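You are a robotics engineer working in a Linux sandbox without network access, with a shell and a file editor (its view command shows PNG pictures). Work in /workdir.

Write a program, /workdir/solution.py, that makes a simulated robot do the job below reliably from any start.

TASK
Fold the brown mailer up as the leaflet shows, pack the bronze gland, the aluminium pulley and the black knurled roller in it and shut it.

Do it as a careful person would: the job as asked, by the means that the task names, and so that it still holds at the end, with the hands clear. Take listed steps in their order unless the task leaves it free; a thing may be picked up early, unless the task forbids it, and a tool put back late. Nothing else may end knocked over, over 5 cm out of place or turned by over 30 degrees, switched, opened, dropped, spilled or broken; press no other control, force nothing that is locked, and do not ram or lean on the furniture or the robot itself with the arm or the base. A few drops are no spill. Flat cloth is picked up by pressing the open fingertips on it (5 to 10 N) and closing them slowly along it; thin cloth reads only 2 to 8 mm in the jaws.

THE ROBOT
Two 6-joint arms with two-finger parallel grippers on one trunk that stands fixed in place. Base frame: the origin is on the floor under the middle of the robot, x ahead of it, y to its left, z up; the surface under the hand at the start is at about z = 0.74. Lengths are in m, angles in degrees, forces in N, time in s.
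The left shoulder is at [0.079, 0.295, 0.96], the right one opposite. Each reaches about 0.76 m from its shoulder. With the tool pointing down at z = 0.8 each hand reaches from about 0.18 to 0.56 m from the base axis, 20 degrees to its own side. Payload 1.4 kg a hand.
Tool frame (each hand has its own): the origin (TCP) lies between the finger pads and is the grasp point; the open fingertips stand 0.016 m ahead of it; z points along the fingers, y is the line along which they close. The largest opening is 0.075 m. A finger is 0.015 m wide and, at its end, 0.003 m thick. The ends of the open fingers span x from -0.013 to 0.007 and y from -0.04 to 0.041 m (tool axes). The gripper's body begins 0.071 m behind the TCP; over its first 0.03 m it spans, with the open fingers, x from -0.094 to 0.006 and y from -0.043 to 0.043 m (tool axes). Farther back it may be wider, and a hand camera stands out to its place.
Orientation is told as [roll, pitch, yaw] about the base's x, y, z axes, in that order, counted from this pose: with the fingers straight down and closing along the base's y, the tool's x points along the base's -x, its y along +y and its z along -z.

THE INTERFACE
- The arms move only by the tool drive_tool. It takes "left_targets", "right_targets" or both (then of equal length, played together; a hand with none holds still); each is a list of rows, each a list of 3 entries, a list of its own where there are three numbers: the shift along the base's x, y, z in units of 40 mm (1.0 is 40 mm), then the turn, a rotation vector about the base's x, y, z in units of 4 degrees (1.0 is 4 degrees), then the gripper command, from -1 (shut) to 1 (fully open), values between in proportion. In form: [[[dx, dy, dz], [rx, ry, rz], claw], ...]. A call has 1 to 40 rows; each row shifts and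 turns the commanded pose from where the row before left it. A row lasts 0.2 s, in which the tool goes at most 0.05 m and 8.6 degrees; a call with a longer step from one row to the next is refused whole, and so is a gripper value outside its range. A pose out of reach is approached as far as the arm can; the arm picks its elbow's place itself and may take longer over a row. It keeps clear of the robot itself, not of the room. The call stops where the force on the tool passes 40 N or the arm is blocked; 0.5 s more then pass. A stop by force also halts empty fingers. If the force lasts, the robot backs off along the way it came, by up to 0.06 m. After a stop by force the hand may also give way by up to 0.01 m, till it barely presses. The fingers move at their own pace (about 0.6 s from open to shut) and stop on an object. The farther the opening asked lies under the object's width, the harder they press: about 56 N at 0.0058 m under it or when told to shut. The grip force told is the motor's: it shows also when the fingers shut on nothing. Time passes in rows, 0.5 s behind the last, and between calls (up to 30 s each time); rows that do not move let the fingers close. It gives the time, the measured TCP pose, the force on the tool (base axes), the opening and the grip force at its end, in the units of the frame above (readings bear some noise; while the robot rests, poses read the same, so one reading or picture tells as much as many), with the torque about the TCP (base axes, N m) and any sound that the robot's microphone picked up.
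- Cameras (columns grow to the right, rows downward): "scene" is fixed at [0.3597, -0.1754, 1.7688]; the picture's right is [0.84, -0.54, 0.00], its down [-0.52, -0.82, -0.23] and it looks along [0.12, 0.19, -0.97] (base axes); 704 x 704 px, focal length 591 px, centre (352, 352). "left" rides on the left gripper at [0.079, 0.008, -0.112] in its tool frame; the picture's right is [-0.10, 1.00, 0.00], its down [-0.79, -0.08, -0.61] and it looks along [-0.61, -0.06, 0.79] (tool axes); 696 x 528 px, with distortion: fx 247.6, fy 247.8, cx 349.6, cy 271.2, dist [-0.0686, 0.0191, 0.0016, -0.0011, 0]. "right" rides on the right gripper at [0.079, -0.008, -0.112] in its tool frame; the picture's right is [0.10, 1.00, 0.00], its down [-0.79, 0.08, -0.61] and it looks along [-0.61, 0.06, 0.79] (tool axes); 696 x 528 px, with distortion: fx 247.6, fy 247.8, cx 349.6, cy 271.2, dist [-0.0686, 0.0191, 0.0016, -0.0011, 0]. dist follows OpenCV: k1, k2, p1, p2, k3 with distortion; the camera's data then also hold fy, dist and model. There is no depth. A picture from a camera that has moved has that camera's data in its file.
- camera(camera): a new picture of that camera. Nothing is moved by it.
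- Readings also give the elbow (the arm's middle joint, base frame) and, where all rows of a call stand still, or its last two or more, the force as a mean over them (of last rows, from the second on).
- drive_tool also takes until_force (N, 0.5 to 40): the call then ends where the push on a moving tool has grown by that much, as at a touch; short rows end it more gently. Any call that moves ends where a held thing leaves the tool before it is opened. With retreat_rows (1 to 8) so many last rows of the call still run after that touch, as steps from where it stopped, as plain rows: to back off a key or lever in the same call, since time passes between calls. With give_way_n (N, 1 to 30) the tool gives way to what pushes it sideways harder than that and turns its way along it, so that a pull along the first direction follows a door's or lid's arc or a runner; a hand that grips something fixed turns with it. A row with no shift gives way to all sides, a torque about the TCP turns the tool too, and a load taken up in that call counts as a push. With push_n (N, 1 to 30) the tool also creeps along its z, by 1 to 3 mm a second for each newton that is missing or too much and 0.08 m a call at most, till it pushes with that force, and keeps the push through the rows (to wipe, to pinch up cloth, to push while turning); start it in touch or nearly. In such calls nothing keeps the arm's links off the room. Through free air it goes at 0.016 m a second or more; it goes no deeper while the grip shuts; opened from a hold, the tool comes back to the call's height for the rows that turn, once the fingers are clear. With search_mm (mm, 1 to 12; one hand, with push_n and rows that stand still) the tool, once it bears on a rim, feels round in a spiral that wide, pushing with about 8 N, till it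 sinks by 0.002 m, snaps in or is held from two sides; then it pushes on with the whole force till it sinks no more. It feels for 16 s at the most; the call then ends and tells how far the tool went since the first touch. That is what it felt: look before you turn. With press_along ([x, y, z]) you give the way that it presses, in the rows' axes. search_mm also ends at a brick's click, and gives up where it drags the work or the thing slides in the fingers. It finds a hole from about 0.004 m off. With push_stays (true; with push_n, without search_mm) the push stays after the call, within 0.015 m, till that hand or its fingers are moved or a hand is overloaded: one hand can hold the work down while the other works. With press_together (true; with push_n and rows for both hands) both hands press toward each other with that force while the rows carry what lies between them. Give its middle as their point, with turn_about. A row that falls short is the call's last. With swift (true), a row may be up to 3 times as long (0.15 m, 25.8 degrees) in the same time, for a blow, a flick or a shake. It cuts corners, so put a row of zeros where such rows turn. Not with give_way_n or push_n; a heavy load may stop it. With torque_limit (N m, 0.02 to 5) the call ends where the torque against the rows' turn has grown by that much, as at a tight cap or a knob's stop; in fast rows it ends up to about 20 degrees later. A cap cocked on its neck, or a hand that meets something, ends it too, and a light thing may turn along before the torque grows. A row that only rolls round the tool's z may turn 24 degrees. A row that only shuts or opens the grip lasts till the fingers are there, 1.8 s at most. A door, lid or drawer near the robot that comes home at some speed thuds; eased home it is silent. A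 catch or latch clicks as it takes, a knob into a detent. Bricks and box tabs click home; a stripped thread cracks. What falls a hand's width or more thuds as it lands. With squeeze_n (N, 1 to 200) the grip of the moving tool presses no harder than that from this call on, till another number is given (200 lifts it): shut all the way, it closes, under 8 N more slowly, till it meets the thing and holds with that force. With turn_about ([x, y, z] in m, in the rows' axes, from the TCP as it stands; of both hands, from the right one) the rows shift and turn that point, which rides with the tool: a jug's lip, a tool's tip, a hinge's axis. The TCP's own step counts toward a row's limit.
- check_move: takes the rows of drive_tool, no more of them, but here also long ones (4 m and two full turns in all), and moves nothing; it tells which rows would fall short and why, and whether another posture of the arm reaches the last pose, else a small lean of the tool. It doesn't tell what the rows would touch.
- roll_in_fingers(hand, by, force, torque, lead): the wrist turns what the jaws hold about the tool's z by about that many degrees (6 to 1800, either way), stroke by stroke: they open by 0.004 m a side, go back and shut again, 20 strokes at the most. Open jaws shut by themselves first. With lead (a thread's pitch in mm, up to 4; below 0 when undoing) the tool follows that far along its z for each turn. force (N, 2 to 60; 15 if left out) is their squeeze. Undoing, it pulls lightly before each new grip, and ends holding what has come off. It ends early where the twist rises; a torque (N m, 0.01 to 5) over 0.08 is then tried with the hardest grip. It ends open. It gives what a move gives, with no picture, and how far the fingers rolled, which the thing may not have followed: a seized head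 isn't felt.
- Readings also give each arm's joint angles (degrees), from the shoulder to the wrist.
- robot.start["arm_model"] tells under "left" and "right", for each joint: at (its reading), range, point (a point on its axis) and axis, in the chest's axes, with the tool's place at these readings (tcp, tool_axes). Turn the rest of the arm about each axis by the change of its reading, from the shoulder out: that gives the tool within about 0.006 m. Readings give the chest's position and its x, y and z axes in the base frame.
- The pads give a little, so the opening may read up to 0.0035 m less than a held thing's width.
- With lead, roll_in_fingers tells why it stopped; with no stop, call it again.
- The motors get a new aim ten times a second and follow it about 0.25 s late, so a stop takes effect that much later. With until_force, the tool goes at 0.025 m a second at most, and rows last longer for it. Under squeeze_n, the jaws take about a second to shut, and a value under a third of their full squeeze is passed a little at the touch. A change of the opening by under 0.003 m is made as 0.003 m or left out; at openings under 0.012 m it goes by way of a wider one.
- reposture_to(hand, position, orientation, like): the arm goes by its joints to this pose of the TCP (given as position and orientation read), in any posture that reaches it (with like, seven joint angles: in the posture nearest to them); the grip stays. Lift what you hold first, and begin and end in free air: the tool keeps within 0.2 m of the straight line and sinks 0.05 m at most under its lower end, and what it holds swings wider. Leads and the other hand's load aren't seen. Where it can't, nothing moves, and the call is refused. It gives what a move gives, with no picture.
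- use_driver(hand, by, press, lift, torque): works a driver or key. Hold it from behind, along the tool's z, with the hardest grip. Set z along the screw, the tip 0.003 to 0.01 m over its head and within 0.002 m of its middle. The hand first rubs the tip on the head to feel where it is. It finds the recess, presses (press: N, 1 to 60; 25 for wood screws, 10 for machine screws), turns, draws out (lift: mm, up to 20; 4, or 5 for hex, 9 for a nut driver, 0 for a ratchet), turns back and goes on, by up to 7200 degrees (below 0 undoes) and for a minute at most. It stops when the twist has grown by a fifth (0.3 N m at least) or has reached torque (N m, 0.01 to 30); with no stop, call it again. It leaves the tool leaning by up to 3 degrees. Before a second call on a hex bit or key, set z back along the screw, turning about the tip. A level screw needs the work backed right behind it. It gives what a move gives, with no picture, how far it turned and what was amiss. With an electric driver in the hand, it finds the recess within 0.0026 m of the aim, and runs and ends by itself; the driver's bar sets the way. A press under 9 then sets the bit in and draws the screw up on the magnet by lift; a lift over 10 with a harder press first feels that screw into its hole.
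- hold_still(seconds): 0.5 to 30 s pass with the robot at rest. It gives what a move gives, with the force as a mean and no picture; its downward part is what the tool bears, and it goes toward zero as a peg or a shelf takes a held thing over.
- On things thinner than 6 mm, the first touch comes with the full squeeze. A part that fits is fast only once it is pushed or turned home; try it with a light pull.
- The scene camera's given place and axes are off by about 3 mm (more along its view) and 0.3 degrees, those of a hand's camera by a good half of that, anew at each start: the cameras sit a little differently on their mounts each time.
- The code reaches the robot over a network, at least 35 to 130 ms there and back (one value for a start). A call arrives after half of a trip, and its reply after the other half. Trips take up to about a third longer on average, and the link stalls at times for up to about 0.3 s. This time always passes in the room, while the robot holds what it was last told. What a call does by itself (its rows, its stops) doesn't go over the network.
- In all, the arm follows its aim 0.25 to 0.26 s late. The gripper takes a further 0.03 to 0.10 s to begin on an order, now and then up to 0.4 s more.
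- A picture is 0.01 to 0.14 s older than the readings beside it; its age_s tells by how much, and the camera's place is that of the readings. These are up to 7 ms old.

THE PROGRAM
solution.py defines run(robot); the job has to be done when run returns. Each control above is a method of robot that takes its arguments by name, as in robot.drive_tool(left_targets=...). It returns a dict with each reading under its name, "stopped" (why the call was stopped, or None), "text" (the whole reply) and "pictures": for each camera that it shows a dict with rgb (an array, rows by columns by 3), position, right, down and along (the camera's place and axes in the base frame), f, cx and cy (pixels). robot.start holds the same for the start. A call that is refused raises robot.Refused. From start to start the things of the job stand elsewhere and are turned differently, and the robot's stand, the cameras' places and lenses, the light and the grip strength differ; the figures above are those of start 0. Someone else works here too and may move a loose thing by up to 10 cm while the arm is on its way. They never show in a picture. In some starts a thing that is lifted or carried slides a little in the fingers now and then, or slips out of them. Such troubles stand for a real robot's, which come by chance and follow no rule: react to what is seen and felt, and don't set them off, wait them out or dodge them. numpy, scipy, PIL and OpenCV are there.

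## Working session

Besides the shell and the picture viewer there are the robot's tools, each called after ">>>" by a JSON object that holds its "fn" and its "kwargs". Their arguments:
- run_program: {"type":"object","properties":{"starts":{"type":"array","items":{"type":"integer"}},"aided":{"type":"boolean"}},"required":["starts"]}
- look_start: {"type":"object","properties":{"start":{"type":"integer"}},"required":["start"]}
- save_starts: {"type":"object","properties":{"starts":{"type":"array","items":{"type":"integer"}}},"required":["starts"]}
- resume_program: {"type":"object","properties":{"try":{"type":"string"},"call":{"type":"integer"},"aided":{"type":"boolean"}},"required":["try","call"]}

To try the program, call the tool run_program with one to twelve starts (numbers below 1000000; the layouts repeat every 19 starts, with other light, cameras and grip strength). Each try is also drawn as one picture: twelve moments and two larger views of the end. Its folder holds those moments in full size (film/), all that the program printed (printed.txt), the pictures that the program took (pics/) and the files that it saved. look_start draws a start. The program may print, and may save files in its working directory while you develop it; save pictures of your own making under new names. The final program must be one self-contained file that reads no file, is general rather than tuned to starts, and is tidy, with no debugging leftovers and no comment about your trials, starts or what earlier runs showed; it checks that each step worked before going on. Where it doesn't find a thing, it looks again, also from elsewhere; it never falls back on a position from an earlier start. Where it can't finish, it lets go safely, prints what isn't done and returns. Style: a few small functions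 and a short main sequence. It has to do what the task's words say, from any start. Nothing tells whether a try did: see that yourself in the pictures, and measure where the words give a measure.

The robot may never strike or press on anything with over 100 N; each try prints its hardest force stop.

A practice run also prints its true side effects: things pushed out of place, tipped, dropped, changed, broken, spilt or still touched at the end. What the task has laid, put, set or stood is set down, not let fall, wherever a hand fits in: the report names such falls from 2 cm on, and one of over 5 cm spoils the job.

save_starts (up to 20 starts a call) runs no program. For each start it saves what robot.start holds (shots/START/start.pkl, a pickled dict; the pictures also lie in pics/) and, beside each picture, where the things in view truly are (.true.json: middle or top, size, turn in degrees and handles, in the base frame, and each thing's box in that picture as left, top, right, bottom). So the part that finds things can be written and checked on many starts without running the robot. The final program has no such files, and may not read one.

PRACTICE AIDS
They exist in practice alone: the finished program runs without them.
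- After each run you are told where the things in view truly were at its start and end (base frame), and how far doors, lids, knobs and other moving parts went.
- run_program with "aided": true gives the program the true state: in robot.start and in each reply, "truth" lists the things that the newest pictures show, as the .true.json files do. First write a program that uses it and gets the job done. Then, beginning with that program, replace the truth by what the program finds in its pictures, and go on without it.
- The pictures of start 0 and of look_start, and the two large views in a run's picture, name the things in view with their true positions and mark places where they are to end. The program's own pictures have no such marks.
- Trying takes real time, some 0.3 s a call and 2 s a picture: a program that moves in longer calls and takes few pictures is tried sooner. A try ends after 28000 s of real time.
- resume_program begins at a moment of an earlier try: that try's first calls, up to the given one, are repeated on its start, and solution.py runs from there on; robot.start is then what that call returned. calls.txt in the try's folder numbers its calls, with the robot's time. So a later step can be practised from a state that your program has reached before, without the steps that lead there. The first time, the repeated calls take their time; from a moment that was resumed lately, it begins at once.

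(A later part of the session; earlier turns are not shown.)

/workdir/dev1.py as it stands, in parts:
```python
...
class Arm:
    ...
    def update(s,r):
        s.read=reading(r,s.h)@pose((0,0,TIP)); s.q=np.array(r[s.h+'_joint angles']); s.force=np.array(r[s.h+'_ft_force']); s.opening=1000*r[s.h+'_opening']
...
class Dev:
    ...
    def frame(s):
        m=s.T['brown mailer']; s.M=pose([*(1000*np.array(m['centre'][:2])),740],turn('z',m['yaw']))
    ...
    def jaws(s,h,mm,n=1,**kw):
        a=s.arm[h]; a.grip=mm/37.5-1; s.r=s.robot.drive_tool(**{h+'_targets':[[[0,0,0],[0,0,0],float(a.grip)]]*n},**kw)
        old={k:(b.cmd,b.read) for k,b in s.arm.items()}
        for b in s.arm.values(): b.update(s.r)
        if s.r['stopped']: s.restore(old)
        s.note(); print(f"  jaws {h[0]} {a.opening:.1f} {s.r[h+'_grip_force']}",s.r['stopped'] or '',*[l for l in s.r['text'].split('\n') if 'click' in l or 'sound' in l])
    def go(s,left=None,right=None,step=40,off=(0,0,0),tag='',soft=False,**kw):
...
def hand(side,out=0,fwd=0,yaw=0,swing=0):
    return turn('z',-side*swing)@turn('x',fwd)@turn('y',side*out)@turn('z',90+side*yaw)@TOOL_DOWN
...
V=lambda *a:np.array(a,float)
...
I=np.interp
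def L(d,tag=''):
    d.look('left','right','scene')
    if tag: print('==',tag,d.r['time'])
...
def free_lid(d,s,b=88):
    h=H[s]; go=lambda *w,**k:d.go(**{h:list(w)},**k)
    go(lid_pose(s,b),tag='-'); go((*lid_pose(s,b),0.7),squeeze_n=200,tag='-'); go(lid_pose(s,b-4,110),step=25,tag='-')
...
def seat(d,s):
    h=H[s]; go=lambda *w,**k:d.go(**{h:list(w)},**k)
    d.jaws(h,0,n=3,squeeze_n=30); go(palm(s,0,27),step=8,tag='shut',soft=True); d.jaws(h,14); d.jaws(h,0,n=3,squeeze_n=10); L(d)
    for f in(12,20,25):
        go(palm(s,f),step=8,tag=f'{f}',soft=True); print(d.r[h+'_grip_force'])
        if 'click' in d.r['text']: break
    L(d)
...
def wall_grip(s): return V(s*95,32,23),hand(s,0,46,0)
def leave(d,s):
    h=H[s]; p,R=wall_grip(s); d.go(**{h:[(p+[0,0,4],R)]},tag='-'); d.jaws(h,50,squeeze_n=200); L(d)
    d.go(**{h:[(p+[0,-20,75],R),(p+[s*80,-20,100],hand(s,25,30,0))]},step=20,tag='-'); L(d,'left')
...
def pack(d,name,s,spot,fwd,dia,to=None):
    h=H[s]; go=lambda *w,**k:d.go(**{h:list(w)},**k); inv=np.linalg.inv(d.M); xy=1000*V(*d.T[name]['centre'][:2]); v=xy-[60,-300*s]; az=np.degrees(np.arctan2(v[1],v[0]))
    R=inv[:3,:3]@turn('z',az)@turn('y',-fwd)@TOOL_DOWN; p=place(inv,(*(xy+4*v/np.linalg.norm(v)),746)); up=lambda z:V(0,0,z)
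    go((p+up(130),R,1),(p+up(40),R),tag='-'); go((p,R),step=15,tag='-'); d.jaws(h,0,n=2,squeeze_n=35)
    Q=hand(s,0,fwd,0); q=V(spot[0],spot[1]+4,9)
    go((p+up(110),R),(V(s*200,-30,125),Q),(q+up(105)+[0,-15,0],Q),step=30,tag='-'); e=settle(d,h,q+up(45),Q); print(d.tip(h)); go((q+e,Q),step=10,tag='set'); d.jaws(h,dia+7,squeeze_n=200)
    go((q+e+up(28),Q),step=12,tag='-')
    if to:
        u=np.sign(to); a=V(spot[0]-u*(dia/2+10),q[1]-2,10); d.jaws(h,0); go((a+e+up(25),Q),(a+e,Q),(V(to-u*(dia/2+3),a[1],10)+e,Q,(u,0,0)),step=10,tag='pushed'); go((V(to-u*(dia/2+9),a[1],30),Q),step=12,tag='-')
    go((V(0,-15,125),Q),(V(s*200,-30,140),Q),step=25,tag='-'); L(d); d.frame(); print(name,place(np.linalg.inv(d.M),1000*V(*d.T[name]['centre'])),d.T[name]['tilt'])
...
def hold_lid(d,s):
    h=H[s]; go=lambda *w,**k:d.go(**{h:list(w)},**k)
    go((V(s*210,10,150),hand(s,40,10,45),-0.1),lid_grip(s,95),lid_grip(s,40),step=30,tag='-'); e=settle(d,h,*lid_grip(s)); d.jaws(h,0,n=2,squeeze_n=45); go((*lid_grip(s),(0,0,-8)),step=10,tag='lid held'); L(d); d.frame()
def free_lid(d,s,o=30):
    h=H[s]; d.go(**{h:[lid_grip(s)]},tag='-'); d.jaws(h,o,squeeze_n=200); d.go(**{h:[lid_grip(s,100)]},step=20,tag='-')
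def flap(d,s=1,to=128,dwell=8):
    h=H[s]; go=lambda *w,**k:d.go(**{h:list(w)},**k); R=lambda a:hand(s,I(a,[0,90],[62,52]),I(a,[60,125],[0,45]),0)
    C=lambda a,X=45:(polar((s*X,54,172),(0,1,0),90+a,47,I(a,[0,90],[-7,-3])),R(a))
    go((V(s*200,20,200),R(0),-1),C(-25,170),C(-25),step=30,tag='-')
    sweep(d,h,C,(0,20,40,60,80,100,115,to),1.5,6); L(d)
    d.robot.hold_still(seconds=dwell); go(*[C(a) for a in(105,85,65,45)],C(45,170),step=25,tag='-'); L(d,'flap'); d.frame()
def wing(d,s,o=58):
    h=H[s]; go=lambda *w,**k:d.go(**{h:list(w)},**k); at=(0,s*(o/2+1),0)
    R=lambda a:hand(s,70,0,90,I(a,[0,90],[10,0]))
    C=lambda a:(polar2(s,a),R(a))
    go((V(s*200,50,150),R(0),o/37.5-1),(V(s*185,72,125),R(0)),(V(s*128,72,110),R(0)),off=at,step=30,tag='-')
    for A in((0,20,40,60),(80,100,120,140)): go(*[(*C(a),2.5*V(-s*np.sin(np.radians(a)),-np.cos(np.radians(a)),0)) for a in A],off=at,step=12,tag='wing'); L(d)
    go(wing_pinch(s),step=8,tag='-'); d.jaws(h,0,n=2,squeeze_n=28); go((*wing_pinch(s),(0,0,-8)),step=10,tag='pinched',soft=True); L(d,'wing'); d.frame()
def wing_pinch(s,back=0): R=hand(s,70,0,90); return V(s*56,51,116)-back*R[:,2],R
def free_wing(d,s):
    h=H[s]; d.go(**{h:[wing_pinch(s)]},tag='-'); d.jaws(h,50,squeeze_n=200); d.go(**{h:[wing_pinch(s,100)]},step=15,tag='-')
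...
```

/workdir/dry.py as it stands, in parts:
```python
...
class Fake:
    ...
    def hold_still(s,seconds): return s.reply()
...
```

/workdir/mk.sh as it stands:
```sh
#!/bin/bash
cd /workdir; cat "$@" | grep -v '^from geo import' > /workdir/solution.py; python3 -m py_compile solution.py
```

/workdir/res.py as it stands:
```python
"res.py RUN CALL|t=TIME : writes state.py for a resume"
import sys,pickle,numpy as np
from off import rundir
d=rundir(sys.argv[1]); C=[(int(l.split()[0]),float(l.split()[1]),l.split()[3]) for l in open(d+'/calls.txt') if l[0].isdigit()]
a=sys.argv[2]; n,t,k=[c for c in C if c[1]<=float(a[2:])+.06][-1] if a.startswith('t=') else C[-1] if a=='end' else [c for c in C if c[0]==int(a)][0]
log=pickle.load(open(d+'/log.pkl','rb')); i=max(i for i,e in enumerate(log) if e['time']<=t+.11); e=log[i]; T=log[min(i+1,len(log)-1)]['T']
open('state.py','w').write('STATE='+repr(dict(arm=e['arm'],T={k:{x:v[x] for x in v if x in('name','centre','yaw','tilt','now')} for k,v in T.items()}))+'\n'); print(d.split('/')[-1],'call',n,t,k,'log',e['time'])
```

>>> {"fn": "resume_program", "kwargs": {"try": "070_start10", "call": 361, "aided": true}}

```text
start 10: the program ran to its end; ended at 591 s after 154 calls; force stops 0; side effects: none; picture: runs/072_start10/film.png
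truly, at the start (base frame, m): brown mailer middle [0.371, 0.037, 0.741], turned -101.0 degrees; bronze gland middle [0.336, 0.265, 0.748], turned -47.0 degrees; brown mailer inside top [0.375, 0.036, 0.743], turned -101.0 degrees; aluminium pulley middle [0.535, 0.243, 0.748], turned -148.0 degrees; black knurled roller middle [0.556, -0.235, 0.748], turned 101.0 degrees; brown mailer right outer wall middle [0.346, -0.092, 0.741], turned to -0.0 degrees (shut 90.0, open 0.0); brown mailer left front ear middle [0.31, 0.17, 0.741], turned to -0.0 degrees (shut 90.0, open 0.0); brown mailer right wall top middle [0.339, -0.128, 0.741], turned to 0.0 degrees (shut 90.0, open 0.0); brown mailer left outer wall middle [0.397, 0.166, 0.741], turned to -0.0 degrees (shut 90.0, open 0.0); brown mailer left wall top middle [0.404, 0.201, 0.741], turned to 0.0 degrees (shut 90.0, open 0.0); brown mailer right front ear middle [0.265, -0.064, 0.741], turned to -0.0 degrees (shut 90.0, open 0.0); brown mailer right inner wall middle [0.333, -0.163, 0.741], turned to 0.0 degrees (shut 90.0, open 0.0); brown mailer left inner wall middle [0.41, 0.236, 0.741], turned to 0.0 degrees (shut 90.0, open 0.0); brown mailer right back ear middle [0.433, -0.096, 0.741], turned to 0.0 degrees (shut 90.0, open 0.0); brown mailer left back ear middle [0.478, 0.137, 0.741], turned to 0.0 degrees (shut 90.0, open 0.0); brown mailer front wall middle [0.286, 0.053, 0.741], turned to 0.0 degrees (shut 90.0, open 0.0)
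truly, at the end (base frame, m): brown mailer middle [0.395, -0.006, 0.741], turned -96.0 degrees; bronze gland middle [0.415, 0.031, 0.751], turned -51.0 degrees; brown mailer inside top [0.399, -0.006, 0.743], turned -96.0 degrees; aluminium pulley middle [0.406, -0.048, 0.751], turned -145.0 degrees; black knurled roller middle [0.376, -0.002, 0.751], turned 90.0 degrees; brown mailer left lid wing middle [0.435, 0.073, 0.86], turned to 102.1 degrees (shut 90.0, open 0.0); brown mailer right lid wing middle [0.417, -0.09, 0.86], turned to 103.6 degrees (shut 90.0, open 0.0); brown mailer left wall top middle [0.406, 0.089, 0.808], turned to 80.2 degrees (shut 90.0, open 0.0); brown mailer right wall top middle [0.385, -0.1, 0.808], turned to 80.1 degrees (shut 90.0, open 0.0); brown mailer left outer wall middle [0.406, 0.092, 0.775], turned to 89.7 degrees (shut 90.0, open 0.0); brown mailer left inner wall middle [0.405, 0.085, 0.776], turned to 99.1 degrees (shut 90.0, open 0.0); brown mailer right outer wall middle [0.385, -0.103, 0.775], turned to 89.7 degrees (shut 90.0, open 0.0); brown mailer right inner wall middle [0.386, -0.096, 0.776], turned to 99.2 degrees (shut 90.0, open 0.0); brown mailer tuck flap middle [0.421, -0.008, 0.918], turned to 78.8 degrees (shut 90.0, open 0.0); brown mailer right front ear middle [0.356, -0.097, 0.773], turned to 89.7 degrees (shut 90.0, open 0.0); brown mailer lid middle [0.45, -0.011, 0.86], turned to -0.7 degrees (shut 90.0, open 0.0)
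truly, parts that move: brown mailer right outer wall turns from 90 (shut) to 0 (open) degrees: -0 at the start, -0 to 90.3 on the way, 89.7 at the end; brown mailer left front ear turns from 90 (shut) to 0 (open) degrees: -0 at the start, -0 to 93.5 on the way, 89.7 at the end; brown mailer right wall top turns from 90 (shut) to 0 (open) degrees: 0 at the start, 0 to 80.1 on the way, 80.1 at the end; brown mailer left outer wall turns from 90 (shut) to 0 (open) degrees: -0 at the start, -0 to 90.4 on the way, 89.7 at the end; brown mailer left wall top turns from 90 (shut) to 0 (open) degrees: 0 at the start, 0 to 87.2 on the way, 80.2 at the end; brown mailer right front ear turns from 90 (shut) to 0 (open) degrees: -0 at the start, -0 to 89.8 on the way, 89.7 at the end; brown mailer right inner wall turns from 90 (shut) to 0 (open) degrees: 0 at the start, 0 to 100.3 on the way, 99.2 at the end; brown mailer left inner wall turns from 90 (shut) to 0 (open) degrees: 0 at the start, 0 to 110.9 on the way, 99.1 at the end
90 rwt=80
bronze gland [-35.6  16.8  11. ] 0
  jaws l 48.8 31.1 
[22.7 19.3 53.2]
set l [22.1 20.9 13.2] F[-1.1 -1.3  1. ] o49
  jaws l 56.8 0.0 
  jaws l 0.0 40.7 
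pushed l [17.4 21.9 15.3] F[-1.4 -0.2  1.6] o0
  LOOK [4. 6.] -91.0 tilt 0 lbe=90 lfe=90 liw=99 llw=-1 low=90 lwt=80 rbe=90 riw=99 rlw=-1 row=90 rwt=80
aluminium pulley [40.8 13.7 11. ] 0
  jaws r 41.1 30.5 
[  1.  -16.7  52.5]
set r [ -2.3 -13.6  10.7] F[-0.1 -0.2 -1. ] o41
  jaws r 49.3 0.1 
  LOOK [ 0. -0.] -91.0 tilt 0 lbe=90 lfe=90 liw=99 llw=-1 low=90 lwt=80 rbe=90 rfe=90 riw=99 rlw=-1 row=90 rwt=80
black knurled roller [ -2.7 -20.   11. ] 0
  LOOK [ 0. -0.] -91.0 tilt 0 lfe=90 liw=99 llw=-1 low=90 lwt=80 rbe=90 rfe=90 riw=99 rlw=-1 row=90 rwt=80
== packed 508.7
  jaws l 2.4 41.2 
lid held l [-74.3  52.4 120.3] F[-0.7  0.1  7.3] o2
  LOOK [ 0. -1.] -91.0 tilt 0 B=90 lbe=90 liw=99 low=90 lwt=80 rfe=90 rlw=-1 row=90 rwt=80
  sw0 -1 [2.4 0.  0.2] f1.4  sw20 9 [-0.3 -0.2  0.7] f3.3  sw40 12 [-0.8 -1.   1.5] f5.8  sw60 -3 [-1.  -0.6  0.4] f5.3  sw80 -3 [-0.9 -1.   0.2] f4.7  sw100 -2 [-2.4 -1.6 -0.2] f4.2  sw115 -3 [-1.1 -0.2 -0.1] f3.7  sw128 -2 [-1.8 -1.  -0.7] f3.3
  LOOK [-1. -2.] -93.0 tilt 0 B=91 lbe=90 liw=99 llw=3 low=90 lwt=80 riw=99 rlw=-1 row=90 rwt=80 Fl=132
  LOOK [-1. -2.] -93.0 tilt 0 B=90 F=90 lbe=90 lfe=90 liw=99 llw=3 low=90 lwt=80 rlw=-1 rwt=80 Fl=79
== flap 544.2
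wing r [109.6  22.5 110.5] F[ 1.2  3.1 -1.8] o58
  LOOK [-0.  0.] -93.0 tilt 0 lbe=90 liw=99 llw=3 low=90 lwt=80 rfe=90 riw=99 rlw=59 row=90 rwt=80 Fl=79
wing r [ 59.7  28.4 116.1] F[ 2.5 -1.7  0.5] o58
  LOOK [-0.  0.] -93.0 tilt 0 B=90 liw=99 llw=3 low=90 lwt=80 riw=99 rlw=141 row=90 rwt=80 Fl=79
  jaws r 6.6 42.4 
pinched r [ 58.3  49.5 109.1] F[2.1 0.6 5.8] o6
  LOOK [ 0. -1.] -93.0 tilt 0 B=91 liw=99 llw=4 low=90 lwt=80 riw=99 rlw=172 row=90 rwt=80 Fl=79
== wing 559.8
  jaws l 30.4 0.1 
wing l [-110.6   21.7  112.3] F[-1.  -1.  -0.1] o58
  LOOK [-2. -0.] -94.0 tilt 0 B=91 liw=99 llw=60 low=90 lwt=80 riw=99 rlw=172 row=90 rwt=80 Fl=79
wing l [-59.1  28.3 120.5] F[-1.2 -1.7 -0.1] o59
  LOOK [-2.  1.] -94.0 tilt 0 B=91 liw=99 llw=141 low=90 lwt=80 riw=99 rlw=172 row=90 rwt=80 Fl=79
  jaws l 6.7 38.2 
pinched l [-58.6  51.2 111.6] F[-1.8  0.7  5.6] o7
  LOOK [-2. -0.] -94.0 tilt 0 B=91 liw=99 llw=172 low=90 lwt=80 riw=99 rlw=172 row=90 rwt=80 Fl=79
== wing 577.3
  jaws l 49.8 0.0 
  jaws r 49.9 0.4 
  LOOK [-3. -1.] -96.0 tilt 0 liw=99 llw=102 low=90 lwt=80 rfe=90 riw=99 rlw=104 row=90 rwt=80 Fl=79
== wings 590.4
```

```bash
cd /workdir; grep -n "click" runs/072_start10/printed.txt; cat >> dev1.py <<'E'
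def shut(d):
    u=lambda a:V(0,-np.sin(np.radians(a)),np.cos(np.radians(a))); n=lambda a:u(a-90); R=hand(1,25,I(0,[0,1],[45,45]),0)
    C=lambda t,f,F=3,gap=4:(V(0,54,67.5)+104.5*u(t)+37*u(t+f)+gap*n(t+f),R,-F*n(t+f)+[0,0,-.5])
    Q=hand(-1,62,0,0,-4); B=lambda Y,F=0:(V(8,Y,52),Q,V(0,-F-1e-3,0))
    d.go(left=[(V(-190,80,110),Q,-1),(V(-100,82,70),Q),B(80)[:2],B(63)[:2]],right=[(V(170,0,200),R,-1),(V(60,5,222),R),C(0,78,0,25)[:2]],step=30,tag='-')
    for A in(((2,80,1),(15,86,2),(30,93,2.5)),((40,102,3),(46,111,4)),((55,110,4),(63,107,4))):
        d.go(right=[C(*a) for a in A],left=[B(62,a[2]*-np.cos(np.radians(a[0]+a[1]))*.8) for a in A],step=10,tag='tuck'); L(d)
    p=C(63,107)[0]; d.go(right=[(p+[0,-15,12],R),(p+[0,-12,60],R),(V(0,-28,135),R)],left=[B(80)[:2],(V(-190,80,110),Q)],step=20,tag='-'); L(d,'tucked'); d.frame()
    d.go(right=[(V(0,-28,115),R),(V(0,-36,90),R,(0,0,-1)),(V(0,-40,72),R,(0,0,-8))],step=10,tag='shut'); L(d); d.robot.hold_still(seconds=5)
    d.go(right=[(V(0,-40,80),R),(V(120,-40,170),R)],step=20,tag='-'); L(d); d.robot.hold_still(seconds=10); L(d,'end')
E
cat > e.py <<'E'
def run(robot):
    d=Dev(robot,10)
    if d.fake:
        d.T['brown mailer'].update(centre=[.395,.0,.741],yaw=-96); d.frame(); d.go(left=[(V(-200,10,150),hand(-1,40,10,45)),wing_pinch(-1,100)],right=[(V(200,10,150),hand(1,40,10,45)),wing_pinch(1,100)])
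    L(d); d.frame(); shut(d)
E
python3 res.py 072 end; ./mk.sh geo.py fit0.py cal.py dev1.py state.py e.py; python3 dry.py 10
```

```text
9:20 l [-97.2  32.1  25.6] F[-0.5 -5.5 20.9] o9 heard: click, click
072_start10 call 515 590.7 camera log 590.4
dry ok 8 calls 24 scall 2 e.py:[5, -6]  l J4=0@9/21  l UNREACH=-41@12/21 J4
call 6 e.py:[5, -3]  r keepout=-21@4/15 cam  l J4=2@11/15  l UNREACH=-52@14/15 J4
call 7 e.py:[5, -2]  r keepout=-25@15/15 cam
call 8 e.py:[5, -1]  r keepout=-18@1/12 cam
```

```bash
cd /workdir; python3 - <<'E'
s=open('/workdir/dev1.py').read()
s=s.replace("R=hand(1,25,I(0,[0,1],[45,45]),0)","R=hand(1,0,53,0,-35)").replace("(V(-190,80,110),Q,-1),(V(-100,82,70),Q),","(V(-170,82,110),hand(-1,58,10,0,15),-1),(V(-90,84,70),hand(-1,60,5,0,3)),").replace("left=[B(80)[:2],(V(-190,80,110),Q)]","left=[B(80)[:2],(V(-90,84,70),hand(-1,60,5,0,3)),(V(-170,82,110),hand(-1,58,10,0,15))]")
s=s.replace("(V(0,-28,135),R)],left","(V(0,-28,135),R)],left").replace("d.go(right=[(V(0,-28,115),R),(V(0,-36,90),R,(0,0,-1)),(V(0,-40,72),R,(0,0,-8))],step=10,tag='shut'); L(d); d.robot.hold_still(seconds=5)\n    d.go(right=[(V(0,-40,80),R),(V(120,-40,170),R)]","R=hand(1,0,35,0,-40); d.go(right=[(V(0,-28,120),R),(V(0,-36,90),R,(0,0,-1)),(V(0,-40,72),R,(0,0,-8))],step=10,tag='shut'); L(d); d.robot.hold_still(seconds=5)\n    d.go(right=[(V(0,-40,80),R),(V(120,-20,170),R)]")
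open('/workdir/dev1.py','w').write(s)
E
./mk.sh geo.py fit0.py cal.py dev1.py state.py e.py; python3 dry.py 10
```

```text
dry ok 8 calls 23 scall 5 e.py:[5, -4]  r keepout=4@4/4 j4
call 6 e.py:[5, -3]  r keepout=-12@4/12 j4
```

```bash
cd /workdir; sed -i 's/R=hand(1,0,53,0,-35)/R=hand(1,0,51,0,-45)/' dev1.py; ./mk.sh geo.py fit0.py cal.py dev1.py state.py e.py; python3 dry.py 10
```

```text
dry ok 8 calls 23 scall 6 e.py:[5, -3]  r keepout=-0@4/12 j4
```

>>> {"fn": "resume_program", "kwargs": {"try": "072_start10", "call": 515, "aided": true}}

```text
start 10: the program ran to its end; ended at 578 s after 7 calls; force stops 0; side effects: bronze gland was let fall 4 cm into its place; picture: runs/073_start10/film.png
truly, at the start (base frame, m): brown mailer middle [0.371, 0.037, 0.741], turned -101.0 degrees; bronze gland middle [0.336, 0.265, 0.748], turned -47.0 degrees; brown mailer inside top [0.375, 0.036, 0.743], turned -101.0 degrees; aluminium pulley middle [0.535, 0.243, 0.748], turned -148.0 degrees; black knurled roller middle [0.556, -0.235, 0.748], turned 101.0 degrees; brown mailer right outer wall middle [0.346, -0.092, 0.741], turned to -0.0 degrees (shut 90.0, open 0.0); brown mailer left front ear middle [0.31, 0.17, 0.741], turned to -0.0 degrees (shut 90.0, open 0.0); brown mailer right wall top middle [0.339, -0.128, 0.741], turned to 0.0 degrees (shut 90.0, open 0.0); brown mailer left outer wall middle [0.397, 0.166, 0.741], turned to -0.0 degrees (shut 90.0, open 0.0); brown mailer left wall top middle [0.404, 0.201, 0.741], turned to 0.0 degrees (shut 90.0, open 0.0); brown mailer right front ear middle [0.265, -0.064, 0.741], turned to -0.0 degrees (shut 90.0, open 0.0); brown mailer right inner wall middle [0.333, -0.163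, 0.741], turned to 0.0 degrees (shut 90.0, open 0.0); brown mailer left inner wall middle [0.41, 0.236, 0.741], turned to 0.0 degrees (shut 90.0, open 0.0); brown mailer right back ear middle [0.433, -0.096, 0.741], turned to 0.0 degrees (shut 90.0, open 0.0); brown mailer left back ear middle [0.478, 0.137, 0.741], turned to 0.0 degrees (shut 90.0, open 0.0); brown mailer front wall middle [0.286, 0.053, 0.741], turned to 0.0 degrees (shut 90.0, open 0.0)
truly, at the end (base frame, m): brown mailer middle [0.349, -0.024, 0.741], turned -114.0 degrees; bronze gland middle [0.341, 0.441, 0.748], turned -12.0 degrees; brown mailer inside top [0.353, -0.025, 0.743], turned -114.0 degrees; aluminium pulley middle [0.453, 0.438, 0.748], turned -122.0 degrees; black knurled roller middle [0.336, -0.015, 0.751], turned 67.0 degrees; brown mailer right lid wing middle [0.347, -0.145, 0.86], turned to -1.2 degrees (shut 90.0, open 0.0); brown mailer lid middle [0.392, -0.042, 0.86], turned to 5.8 degrees (shut 90.0, open 0.0); brown mailer tuck flap middle [0.382, -0.038, 0.941], turned to 1.2 degrees (shut 90.0, open 0.0); brown mailer right wall top middle [0.311, -0.111, 0.808], turned to 80.0 degrees (shut 90.0, open 0.0); brown mailer right back ear middle [0.338, -0.123, 0.773], turned to 89.7 degrees (shut 90.0, open 0.0); brown mailer right inner wall middle [0.313, -0.107, 0.776], turned to 99.3 degrees (shut 90.0, open 0.0); brown mailer right outer wall middle [0.31, -0.114, 0.775], turned to 89.7 degrees (shut 90.0, open 0.0); brown mailer back wall middle [0.398, -0.045, 0.775], turned to 91.1 degrees (shut 90.0, open 0.0); brown mailer left lid wing middle [0.437, 0.059, 0.86], turned to -1.3 degrees (shut 90.0, open 0.0); brown mailer front wall middle [0.3, -0.002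, 0.774], turned to 90.6 degrees (shut 90.0, open 0.0); brown mailer left wall top middle [0.387, 0.063, 0.808], turned to 80.1 degrees (shut 90.0, open 0.0)
truly, parts that move: brown mailer right outer wall turns from 90 (shut) to 0 (open) degrees: -0 at the start, -0 to 90.3 on the way, 89.7 at the end; brown mailer left front ear turns from 90 (shut) to 0 (open) degrees: -0 at the start, -0 to 93.5 on the way, 89.7 at the end; brown mailer right wall top turns from 90 (shut) to 0 (open) degrees: 0 at the start, 0 to 80.1 on the way, 80 at the end; brown mailer left outer wall turns from 90 (shut) to 0 (open) degrees: -0 at the start, -0 to 90.4 on the way, 89.7 at the end; brown mailer left wall top turns from 90 (shut) to 0 (open) degrees: 0 at the start, 0 to 87.2 on the way, 80.1 at the end; brown mailer right front ear turns from 90 (shut) to 0 (open) degrees: -0 at the start, -0 to 89.8 on the way, 89.7 at the end; brown mailer right inner wall turns from 90 (shut) to 0 (open) degrees: 0 at the start, 0 to 99.3 on the way, 99.3 at the end; brown mailer left inner wall turns from 90 (shut) to 0 (open) degrees: 0 at the start, 0 to 0 on the way, 0 at the end
  LOOK [-0.  0.] -114.0 tilt 0 B=91 F=91 llw=-1 lwt=80 Lid=6 rbe=90 rfe=90 riw=99 rlw=-1 row=90 rwt=80 Fl=1
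  STOP stopped in row 2 (left hand): the arm was blocked (forearm on something outside); the commanded pose is now the measured one of 19
  LOOK [-0.  0.] -114.0 tilt 0 B=91 F=91 llw=-1 lwt=80 Lid=6 rbe=90 riw=99 rlw=-1 row=90 rwt=80 Fl=1
```

```bash
cd /workdir
python3 - <<'E'
s=open('/workdir/dev1.py').read()
s=s.replace("    go((p+up(110),R),(V(s*200,-30,125),Q),","    go((p+up(20),R),step=15,tag='lift',soft=True); go((p+up(110),R),step=30,tag='lift',soft=True)\n    if d.arm[h].opening<30 and not d.fake: d.jaws(h,75); L(d); return pack(d,name,s,spot,fwd,dia,to)\n    go((V(s*200,-30,125),Q),").replace("d.jaws(h,0,n=2,squeeze_n=35)\n    Q=hand","d.jaws(h,0,n=3,squeeze_n=55)\n    Q=hand")
open('/workdir/dev1.py','w').write(s)
E
cat > e.py <<'E'
def run(robot):
    d=Dev(robot,10)
    if d.fake:
        d.T['brown mailer'].update(centre=[.385,.0,.741],yaw=-91); d.frame(); d.go(left=[wall_grip(-1)],right=[wall_grip(1)])
        for n,p in(('bronze gland',(.35,.44)),('aluminium pulley',(.45,.44)),('black knurled roller',(.38,-.44))): d.T[n].update(centre=[*p,.748])
    L(d); d.frame()
    seat(d,-1); L(d,'second'); leave(d,-1); leave(d,1); d.frame()
    d.go(right=[(V(250,-30,150),hand(1,0,20,0))],tag='-')
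    pack(d,'bronze gland',-1,(-20,16),33,54,-46); pack(d,'aluminium pulley',-1,(22,16),33,50,45); pack(d,'black knurled roller',1,(0,-20),18,42); L(d,'packed')
    hold_lid(d,-1); flap(d); wing(d,1); free_lid(d,-1); wing(d,-1); d.robot.hold_still(seconds=3); free_wing(d,-1); free_wing(d,1); L(d,'wings'); d.frame(); shut(d)
E
python3 res.py 070 361; ./mk.sh geo.py fit0.py cal.py dev1.py state.py e.py; python3 dry.py 10
```

```text
070_start10 call 361 413.1 drive_tool log 413.1
dry ok 96 calls 165 scall 94 e.py:[10, -3]  r keepout=-5@4/13 j4
call 95 e.py:[10, -2]  r keepout=7@13/13 cam
```

>>> {"fn": "resume_program", "kwargs": {"try": "070_start10", "call": 361, "aided": true}}

```text
start 10: the program ran to its end; ended at 643 s after 202 calls; force stops 0; side effects: none; picture: runs/074_start10/film.png
truly, at the start (base frame, m): brown mailer middle [0.371, 0.037, 0.741], turned -101.0 degrees; bronze gland middle [0.336, 0.265, 0.748], turned -47.0 degrees; brown mailer inside top [0.375, 0.036, 0.743], turned -101.0 degrees; aluminium pulley middle [0.535, 0.243, 0.748], turned -148.0 degrees; black knurled roller middle [0.556, -0.235, 0.748], turned 101.0 degrees; brown mailer right outer wall middle [0.346, -0.092, 0.741], turned to -0.0 degrees (shut 90.0, open 0.0); brown mailer left front ear middle [0.31, 0.17, 0.741], turned to -0.0 degrees (shut 90.0, open 0.0); brown mailer right wall top middle [0.339, -0.128, 0.741], turned to 0.0 degrees (shut 90.0, open 0.0); brown mailer left outer wall middle [0.397, 0.166, 0.741], turned to -0.0 degrees (shut 90.0, open 0.0); brown mailer left wall top middle [0.404, 0.201, 0.741], turned to 0.0 degrees (shut 90.0, open 0.0); brown mailer right front ear middle [0.265, -0.064, 0.741], turned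 to -0.0 degrees (shut 90.0, open 0.0); brown mailer right inner wall middle [0.333, -0.163, 0.741], turned to 0.0 degrees (shut 90.0, open 0.0); brown mailer left inner wall middle [0.41, 0.236, 0.741], turned to 0.0 degrees (shut 90.0, open 0.0); brown mailer right back ear middle [0.433, -0.096, 0.741], turned to 0.0 degrees (shut 90.0, open 0.0); brown mailer left back ear middle [0.478, 0.137, 0.741], turned to 0.0 degrees (shut 90.0, open 0.0); brown mailer front wall middle [0.286, 0.053, 0.741], turned to 0.0 degrees (shut 90.0, open 0.0)
truly, at the end (base frame, m): brown mailer middle [0.392, -0.012, 0.741], turned -96.0 degrees; bronze gland middle [0.412, 0.027, 0.751], turned -49.0 degrees; brown mailer inside top [0.396, -0.013, 0.743], turned -96.0 degrees; aluminium pulley middle [0.403, -0.055, 0.751], turned -141.0 degrees; black knurled roller middle [0.377, -0.011, 0.751], turned 93.0 degrees; brown mailer right lid wing middle [0.415, -0.097, 0.86], turned to 103.3 degrees (shut 90.0, open 0.0); brown mailer left lid wing middle [0.431, 0.066, 0.86], turned to 102.2 degrees (shut 90.0, open 0.0); brown mailer right wall top middle [0.383, -0.107, 0.808], turned to 80.1 degrees (shut 90.0, open 0.0); brown mailer left wall top middle [0.402, 0.082, 0.808], turned to 79.7 degrees (shut 90.0, open 0.0); brown mailer left back ear middle [0.432, 0.079, 0.773], turned to 89.6 degrees (shut 90.0, open 0.0); brown mailer tuck flap middle [0.419, -0.015, 0.92], turned to 74.4 degrees (shut 90.0, open 0.0); brown mailer left outer wall middle [0.402, 0.086, 0.775], turned to 89.7 degrees (shut 90.0, open 0.0); brown mailer left inner wall middle [0.401, 0.078, 0.776], turned to 99.6 degrees (shut 90.0, open 0.0); brown mailer right inner wall middle [0.383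, -0.103, 0.776], turned to 99.2 degrees (shut 90.0, open 0.0); brown mailer right outer wall middle [0.382, -0.11, 0.775], turned to 89.7 degrees (shut 90.0, open 0.0); brown mailer lid middle [0.447, -0.018, 0.86], turned to -0.5 degrees (shut 90.0, open 0.0)
truly, parts that move: brown mailer right outer wall turns from 90 (shut) to 0 (open) degrees: -0 at the start, -0 to 90.3 on the way, 89.7 at the end; brown mailer left front ear turns from 90 (shut) to 0 (open) degrees: -0 at the start, -0 to 93.5 on the way, 89.7 at the end; brown mailer right wall top turns from 90 (shut) to 0 (open) degrees: 0 at the start, 0 to 80.1 on the way, 80.1 at the end; brown mailer left outer wall turns from 90 (shut) to 0 (open) degrees: -0 at the start, -0 to 90.4 on the way, 89.7 at the end; brown mailer left wall top turns from 90 (shut) to 0 (open) degrees: 0 at the start, 0 to 87.2 on the way, 79.7 at the end; brown mailer right front ear turns from 90 (shut) to 0 (open) degrees: -0 at the start, -0 to 89.8 on the way, 89.7 at the end; brown mailer right inner wall turns from 90 (shut) to 0 (open) degrees: 0 at the start, 0 to 100.3 on the way, 99.2 at the end; brown mailer left inner wall turns from 90 (shut) to 0 (open) degrees: 0 at the start, 0 to 110.5 on the way, 99.6 at the end
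  6.   0.7] f2.3  sw115 -1 [2.7 1.8 0.7] f2.1  sw128 3 [ 1.8 -0.3 -0.2] f2.8
  LOOK [ 0. -1.] -93.0 tilt 0 B=90 lbe=90 liw=100 llw=2 low=90 lwt=80 riw=99 rlw=-1 row=90 rwt=80 Fl=125
  LOOK [ 0. -1.] -93.0 tilt 0 B=90 F=91 lbe=90 lfe=90 liw=100 llw=2 low=90 lwt=80 rlw=-1 rwt=80 Fl=74
== flap 558.4
wing r [111.8  22.7 110.5] F[ 1.7  1.4 -0.4] o58
  LOOK [-1. -1.] -93.0 tilt 0 lbe=90 liw=100 llw=2 low=90 lwt=80 rfe=90 riw=99 rlw=54 row=90 rwt=80 Fl=74
wing r [ 59.5  30.  117.5] F[ 3.1 -1.9  0.4] o58
  LOOK [0. 0.] -93.0 tilt 0 B=90 liw=100 llw=2 low=90 lwt=80 riw=99 rlw=144 row=90 rwt=80 Fl=74
  jaws r 6.2 40.7 
pinched r [ 58.4  50.6 109.4] F[0.6 0.5 6. ] o6
  LOOK [ 0. -1.] -93.0 tilt 0 B=90 liw=100 llw=2 low=90 lwt=80 riw=99 rlw=172 row=90 rwt=80 Fl=74
== wing 573.9
  jaws l 30.2 0.0 
wing l [-111.3   23.4  109.8] F[-1.7  2.9 -0.3] o58
  LOOK [-1. -0.] -93.0 tilt 0 B=90 liw=100 llw=55 low=90 lwt=80 riw=99 rlw=172 row=90 rwt=80 Fl=74
wing l [-59.6  29.3 119.1] F[-2.3 -2.9  0. ] o58
  LOOK [-1. -0.] -94.0 tilt 0 B=90 liw=100 llw=141 low=90 lwt=80 riw=99 rlw=172 row=90 rwt=80 Fl=74
  jaws l 6.2 47.7 
pinched l [-58.1  52.  110.7] F[-3.1  1.   8.4] o6
  LOOK [-1. -0.] -94.0 tilt 0 B=91 liw=100 llw=172 low=90 lwt=80 riw=99 rlw=172 row=90 rwt=80 Fl=74
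== wing 591.2
  jaws l 50.2 0.2 
  jaws r 50.1 0.3 
  LOOK [-2. -1.] -95.0 tilt 0 lfe=90 liw=100 llw=102 low=90 lwt=80 Lid=-1 rfe=90 riw=99 rlw=104 row=90 rwt=80 Fl=74
== wings 604.3
tuck l [ 8.2 60.7 51.8] F[ 0.9  0.5 -0.8] o0 r [ 10.2 -29.7 131.7] F[ 0.5 -0.1  0.1] o0
  LOOK [0. 0.] -95.0 tilt 0 B=91 F=90 liw=100 llw=102 low=90 lwt=80 rbe=90 rlw=103 rwt=80 Fl=74
tuck l [ 9.  55.9 53.3] F[0.5 1.  1. ] o0 r [  6.9 -25.2 110. ] F[-0.   0.1  0.9] o0
  LOOK [-1. -4.] -96.0 tilt 0 B=91 F=90 liw=100 llw=102 low=90 lwt=80 rbe=90 rlw=103 rwt=80 Fl=74
tuck l [ 9.  55.9 53.3] F[-0.1  1.3  0. ] o0 r [  2.3 -28.3  88.7] F[ 0.2 -0.5  0.1] o0
  LOOK [-1. -4.] -96.0 tilt 0 B=91 F=90 liw=100 llw=102 lwt=80 rfe=90 riw=99 rlw=103 rwt=80 Fl=74
  LOOK [-1. -4.] -96.0 tilt 0 B=91 F=90 liw=100 llw=102 low=90 lwt=80 rfe=90 riw=99 rlw=103 rwt=80 Fl=74
== tucked 619.3
shut r [  9.3 -46.3  71.1] F[ 1.5 -1.3 12.5] o0
  LOOK [0. 0.] -96.0 tilt 0 B=90 F=91 llw=102 lwt=80 rbe=90 rfe=90 riw=99 rlw=103 row=90 rwt=80 Fl=94
  LOOK [0. 0.] -96.0 tilt 0 liw=100 llw=102 low=90 lwt=80 rbe=90 rfe=90 riw=99 rlw=103 row=90 rwt=80 Fl=74
  LOOK [0. 0.] -96.0 tilt 0 lbe=90 liw=100 llw=102 low=90 lwt=80 rbe=90 riw=99 rlw=103 row=90 rwt=80 Fl=74
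== end 631.7
```

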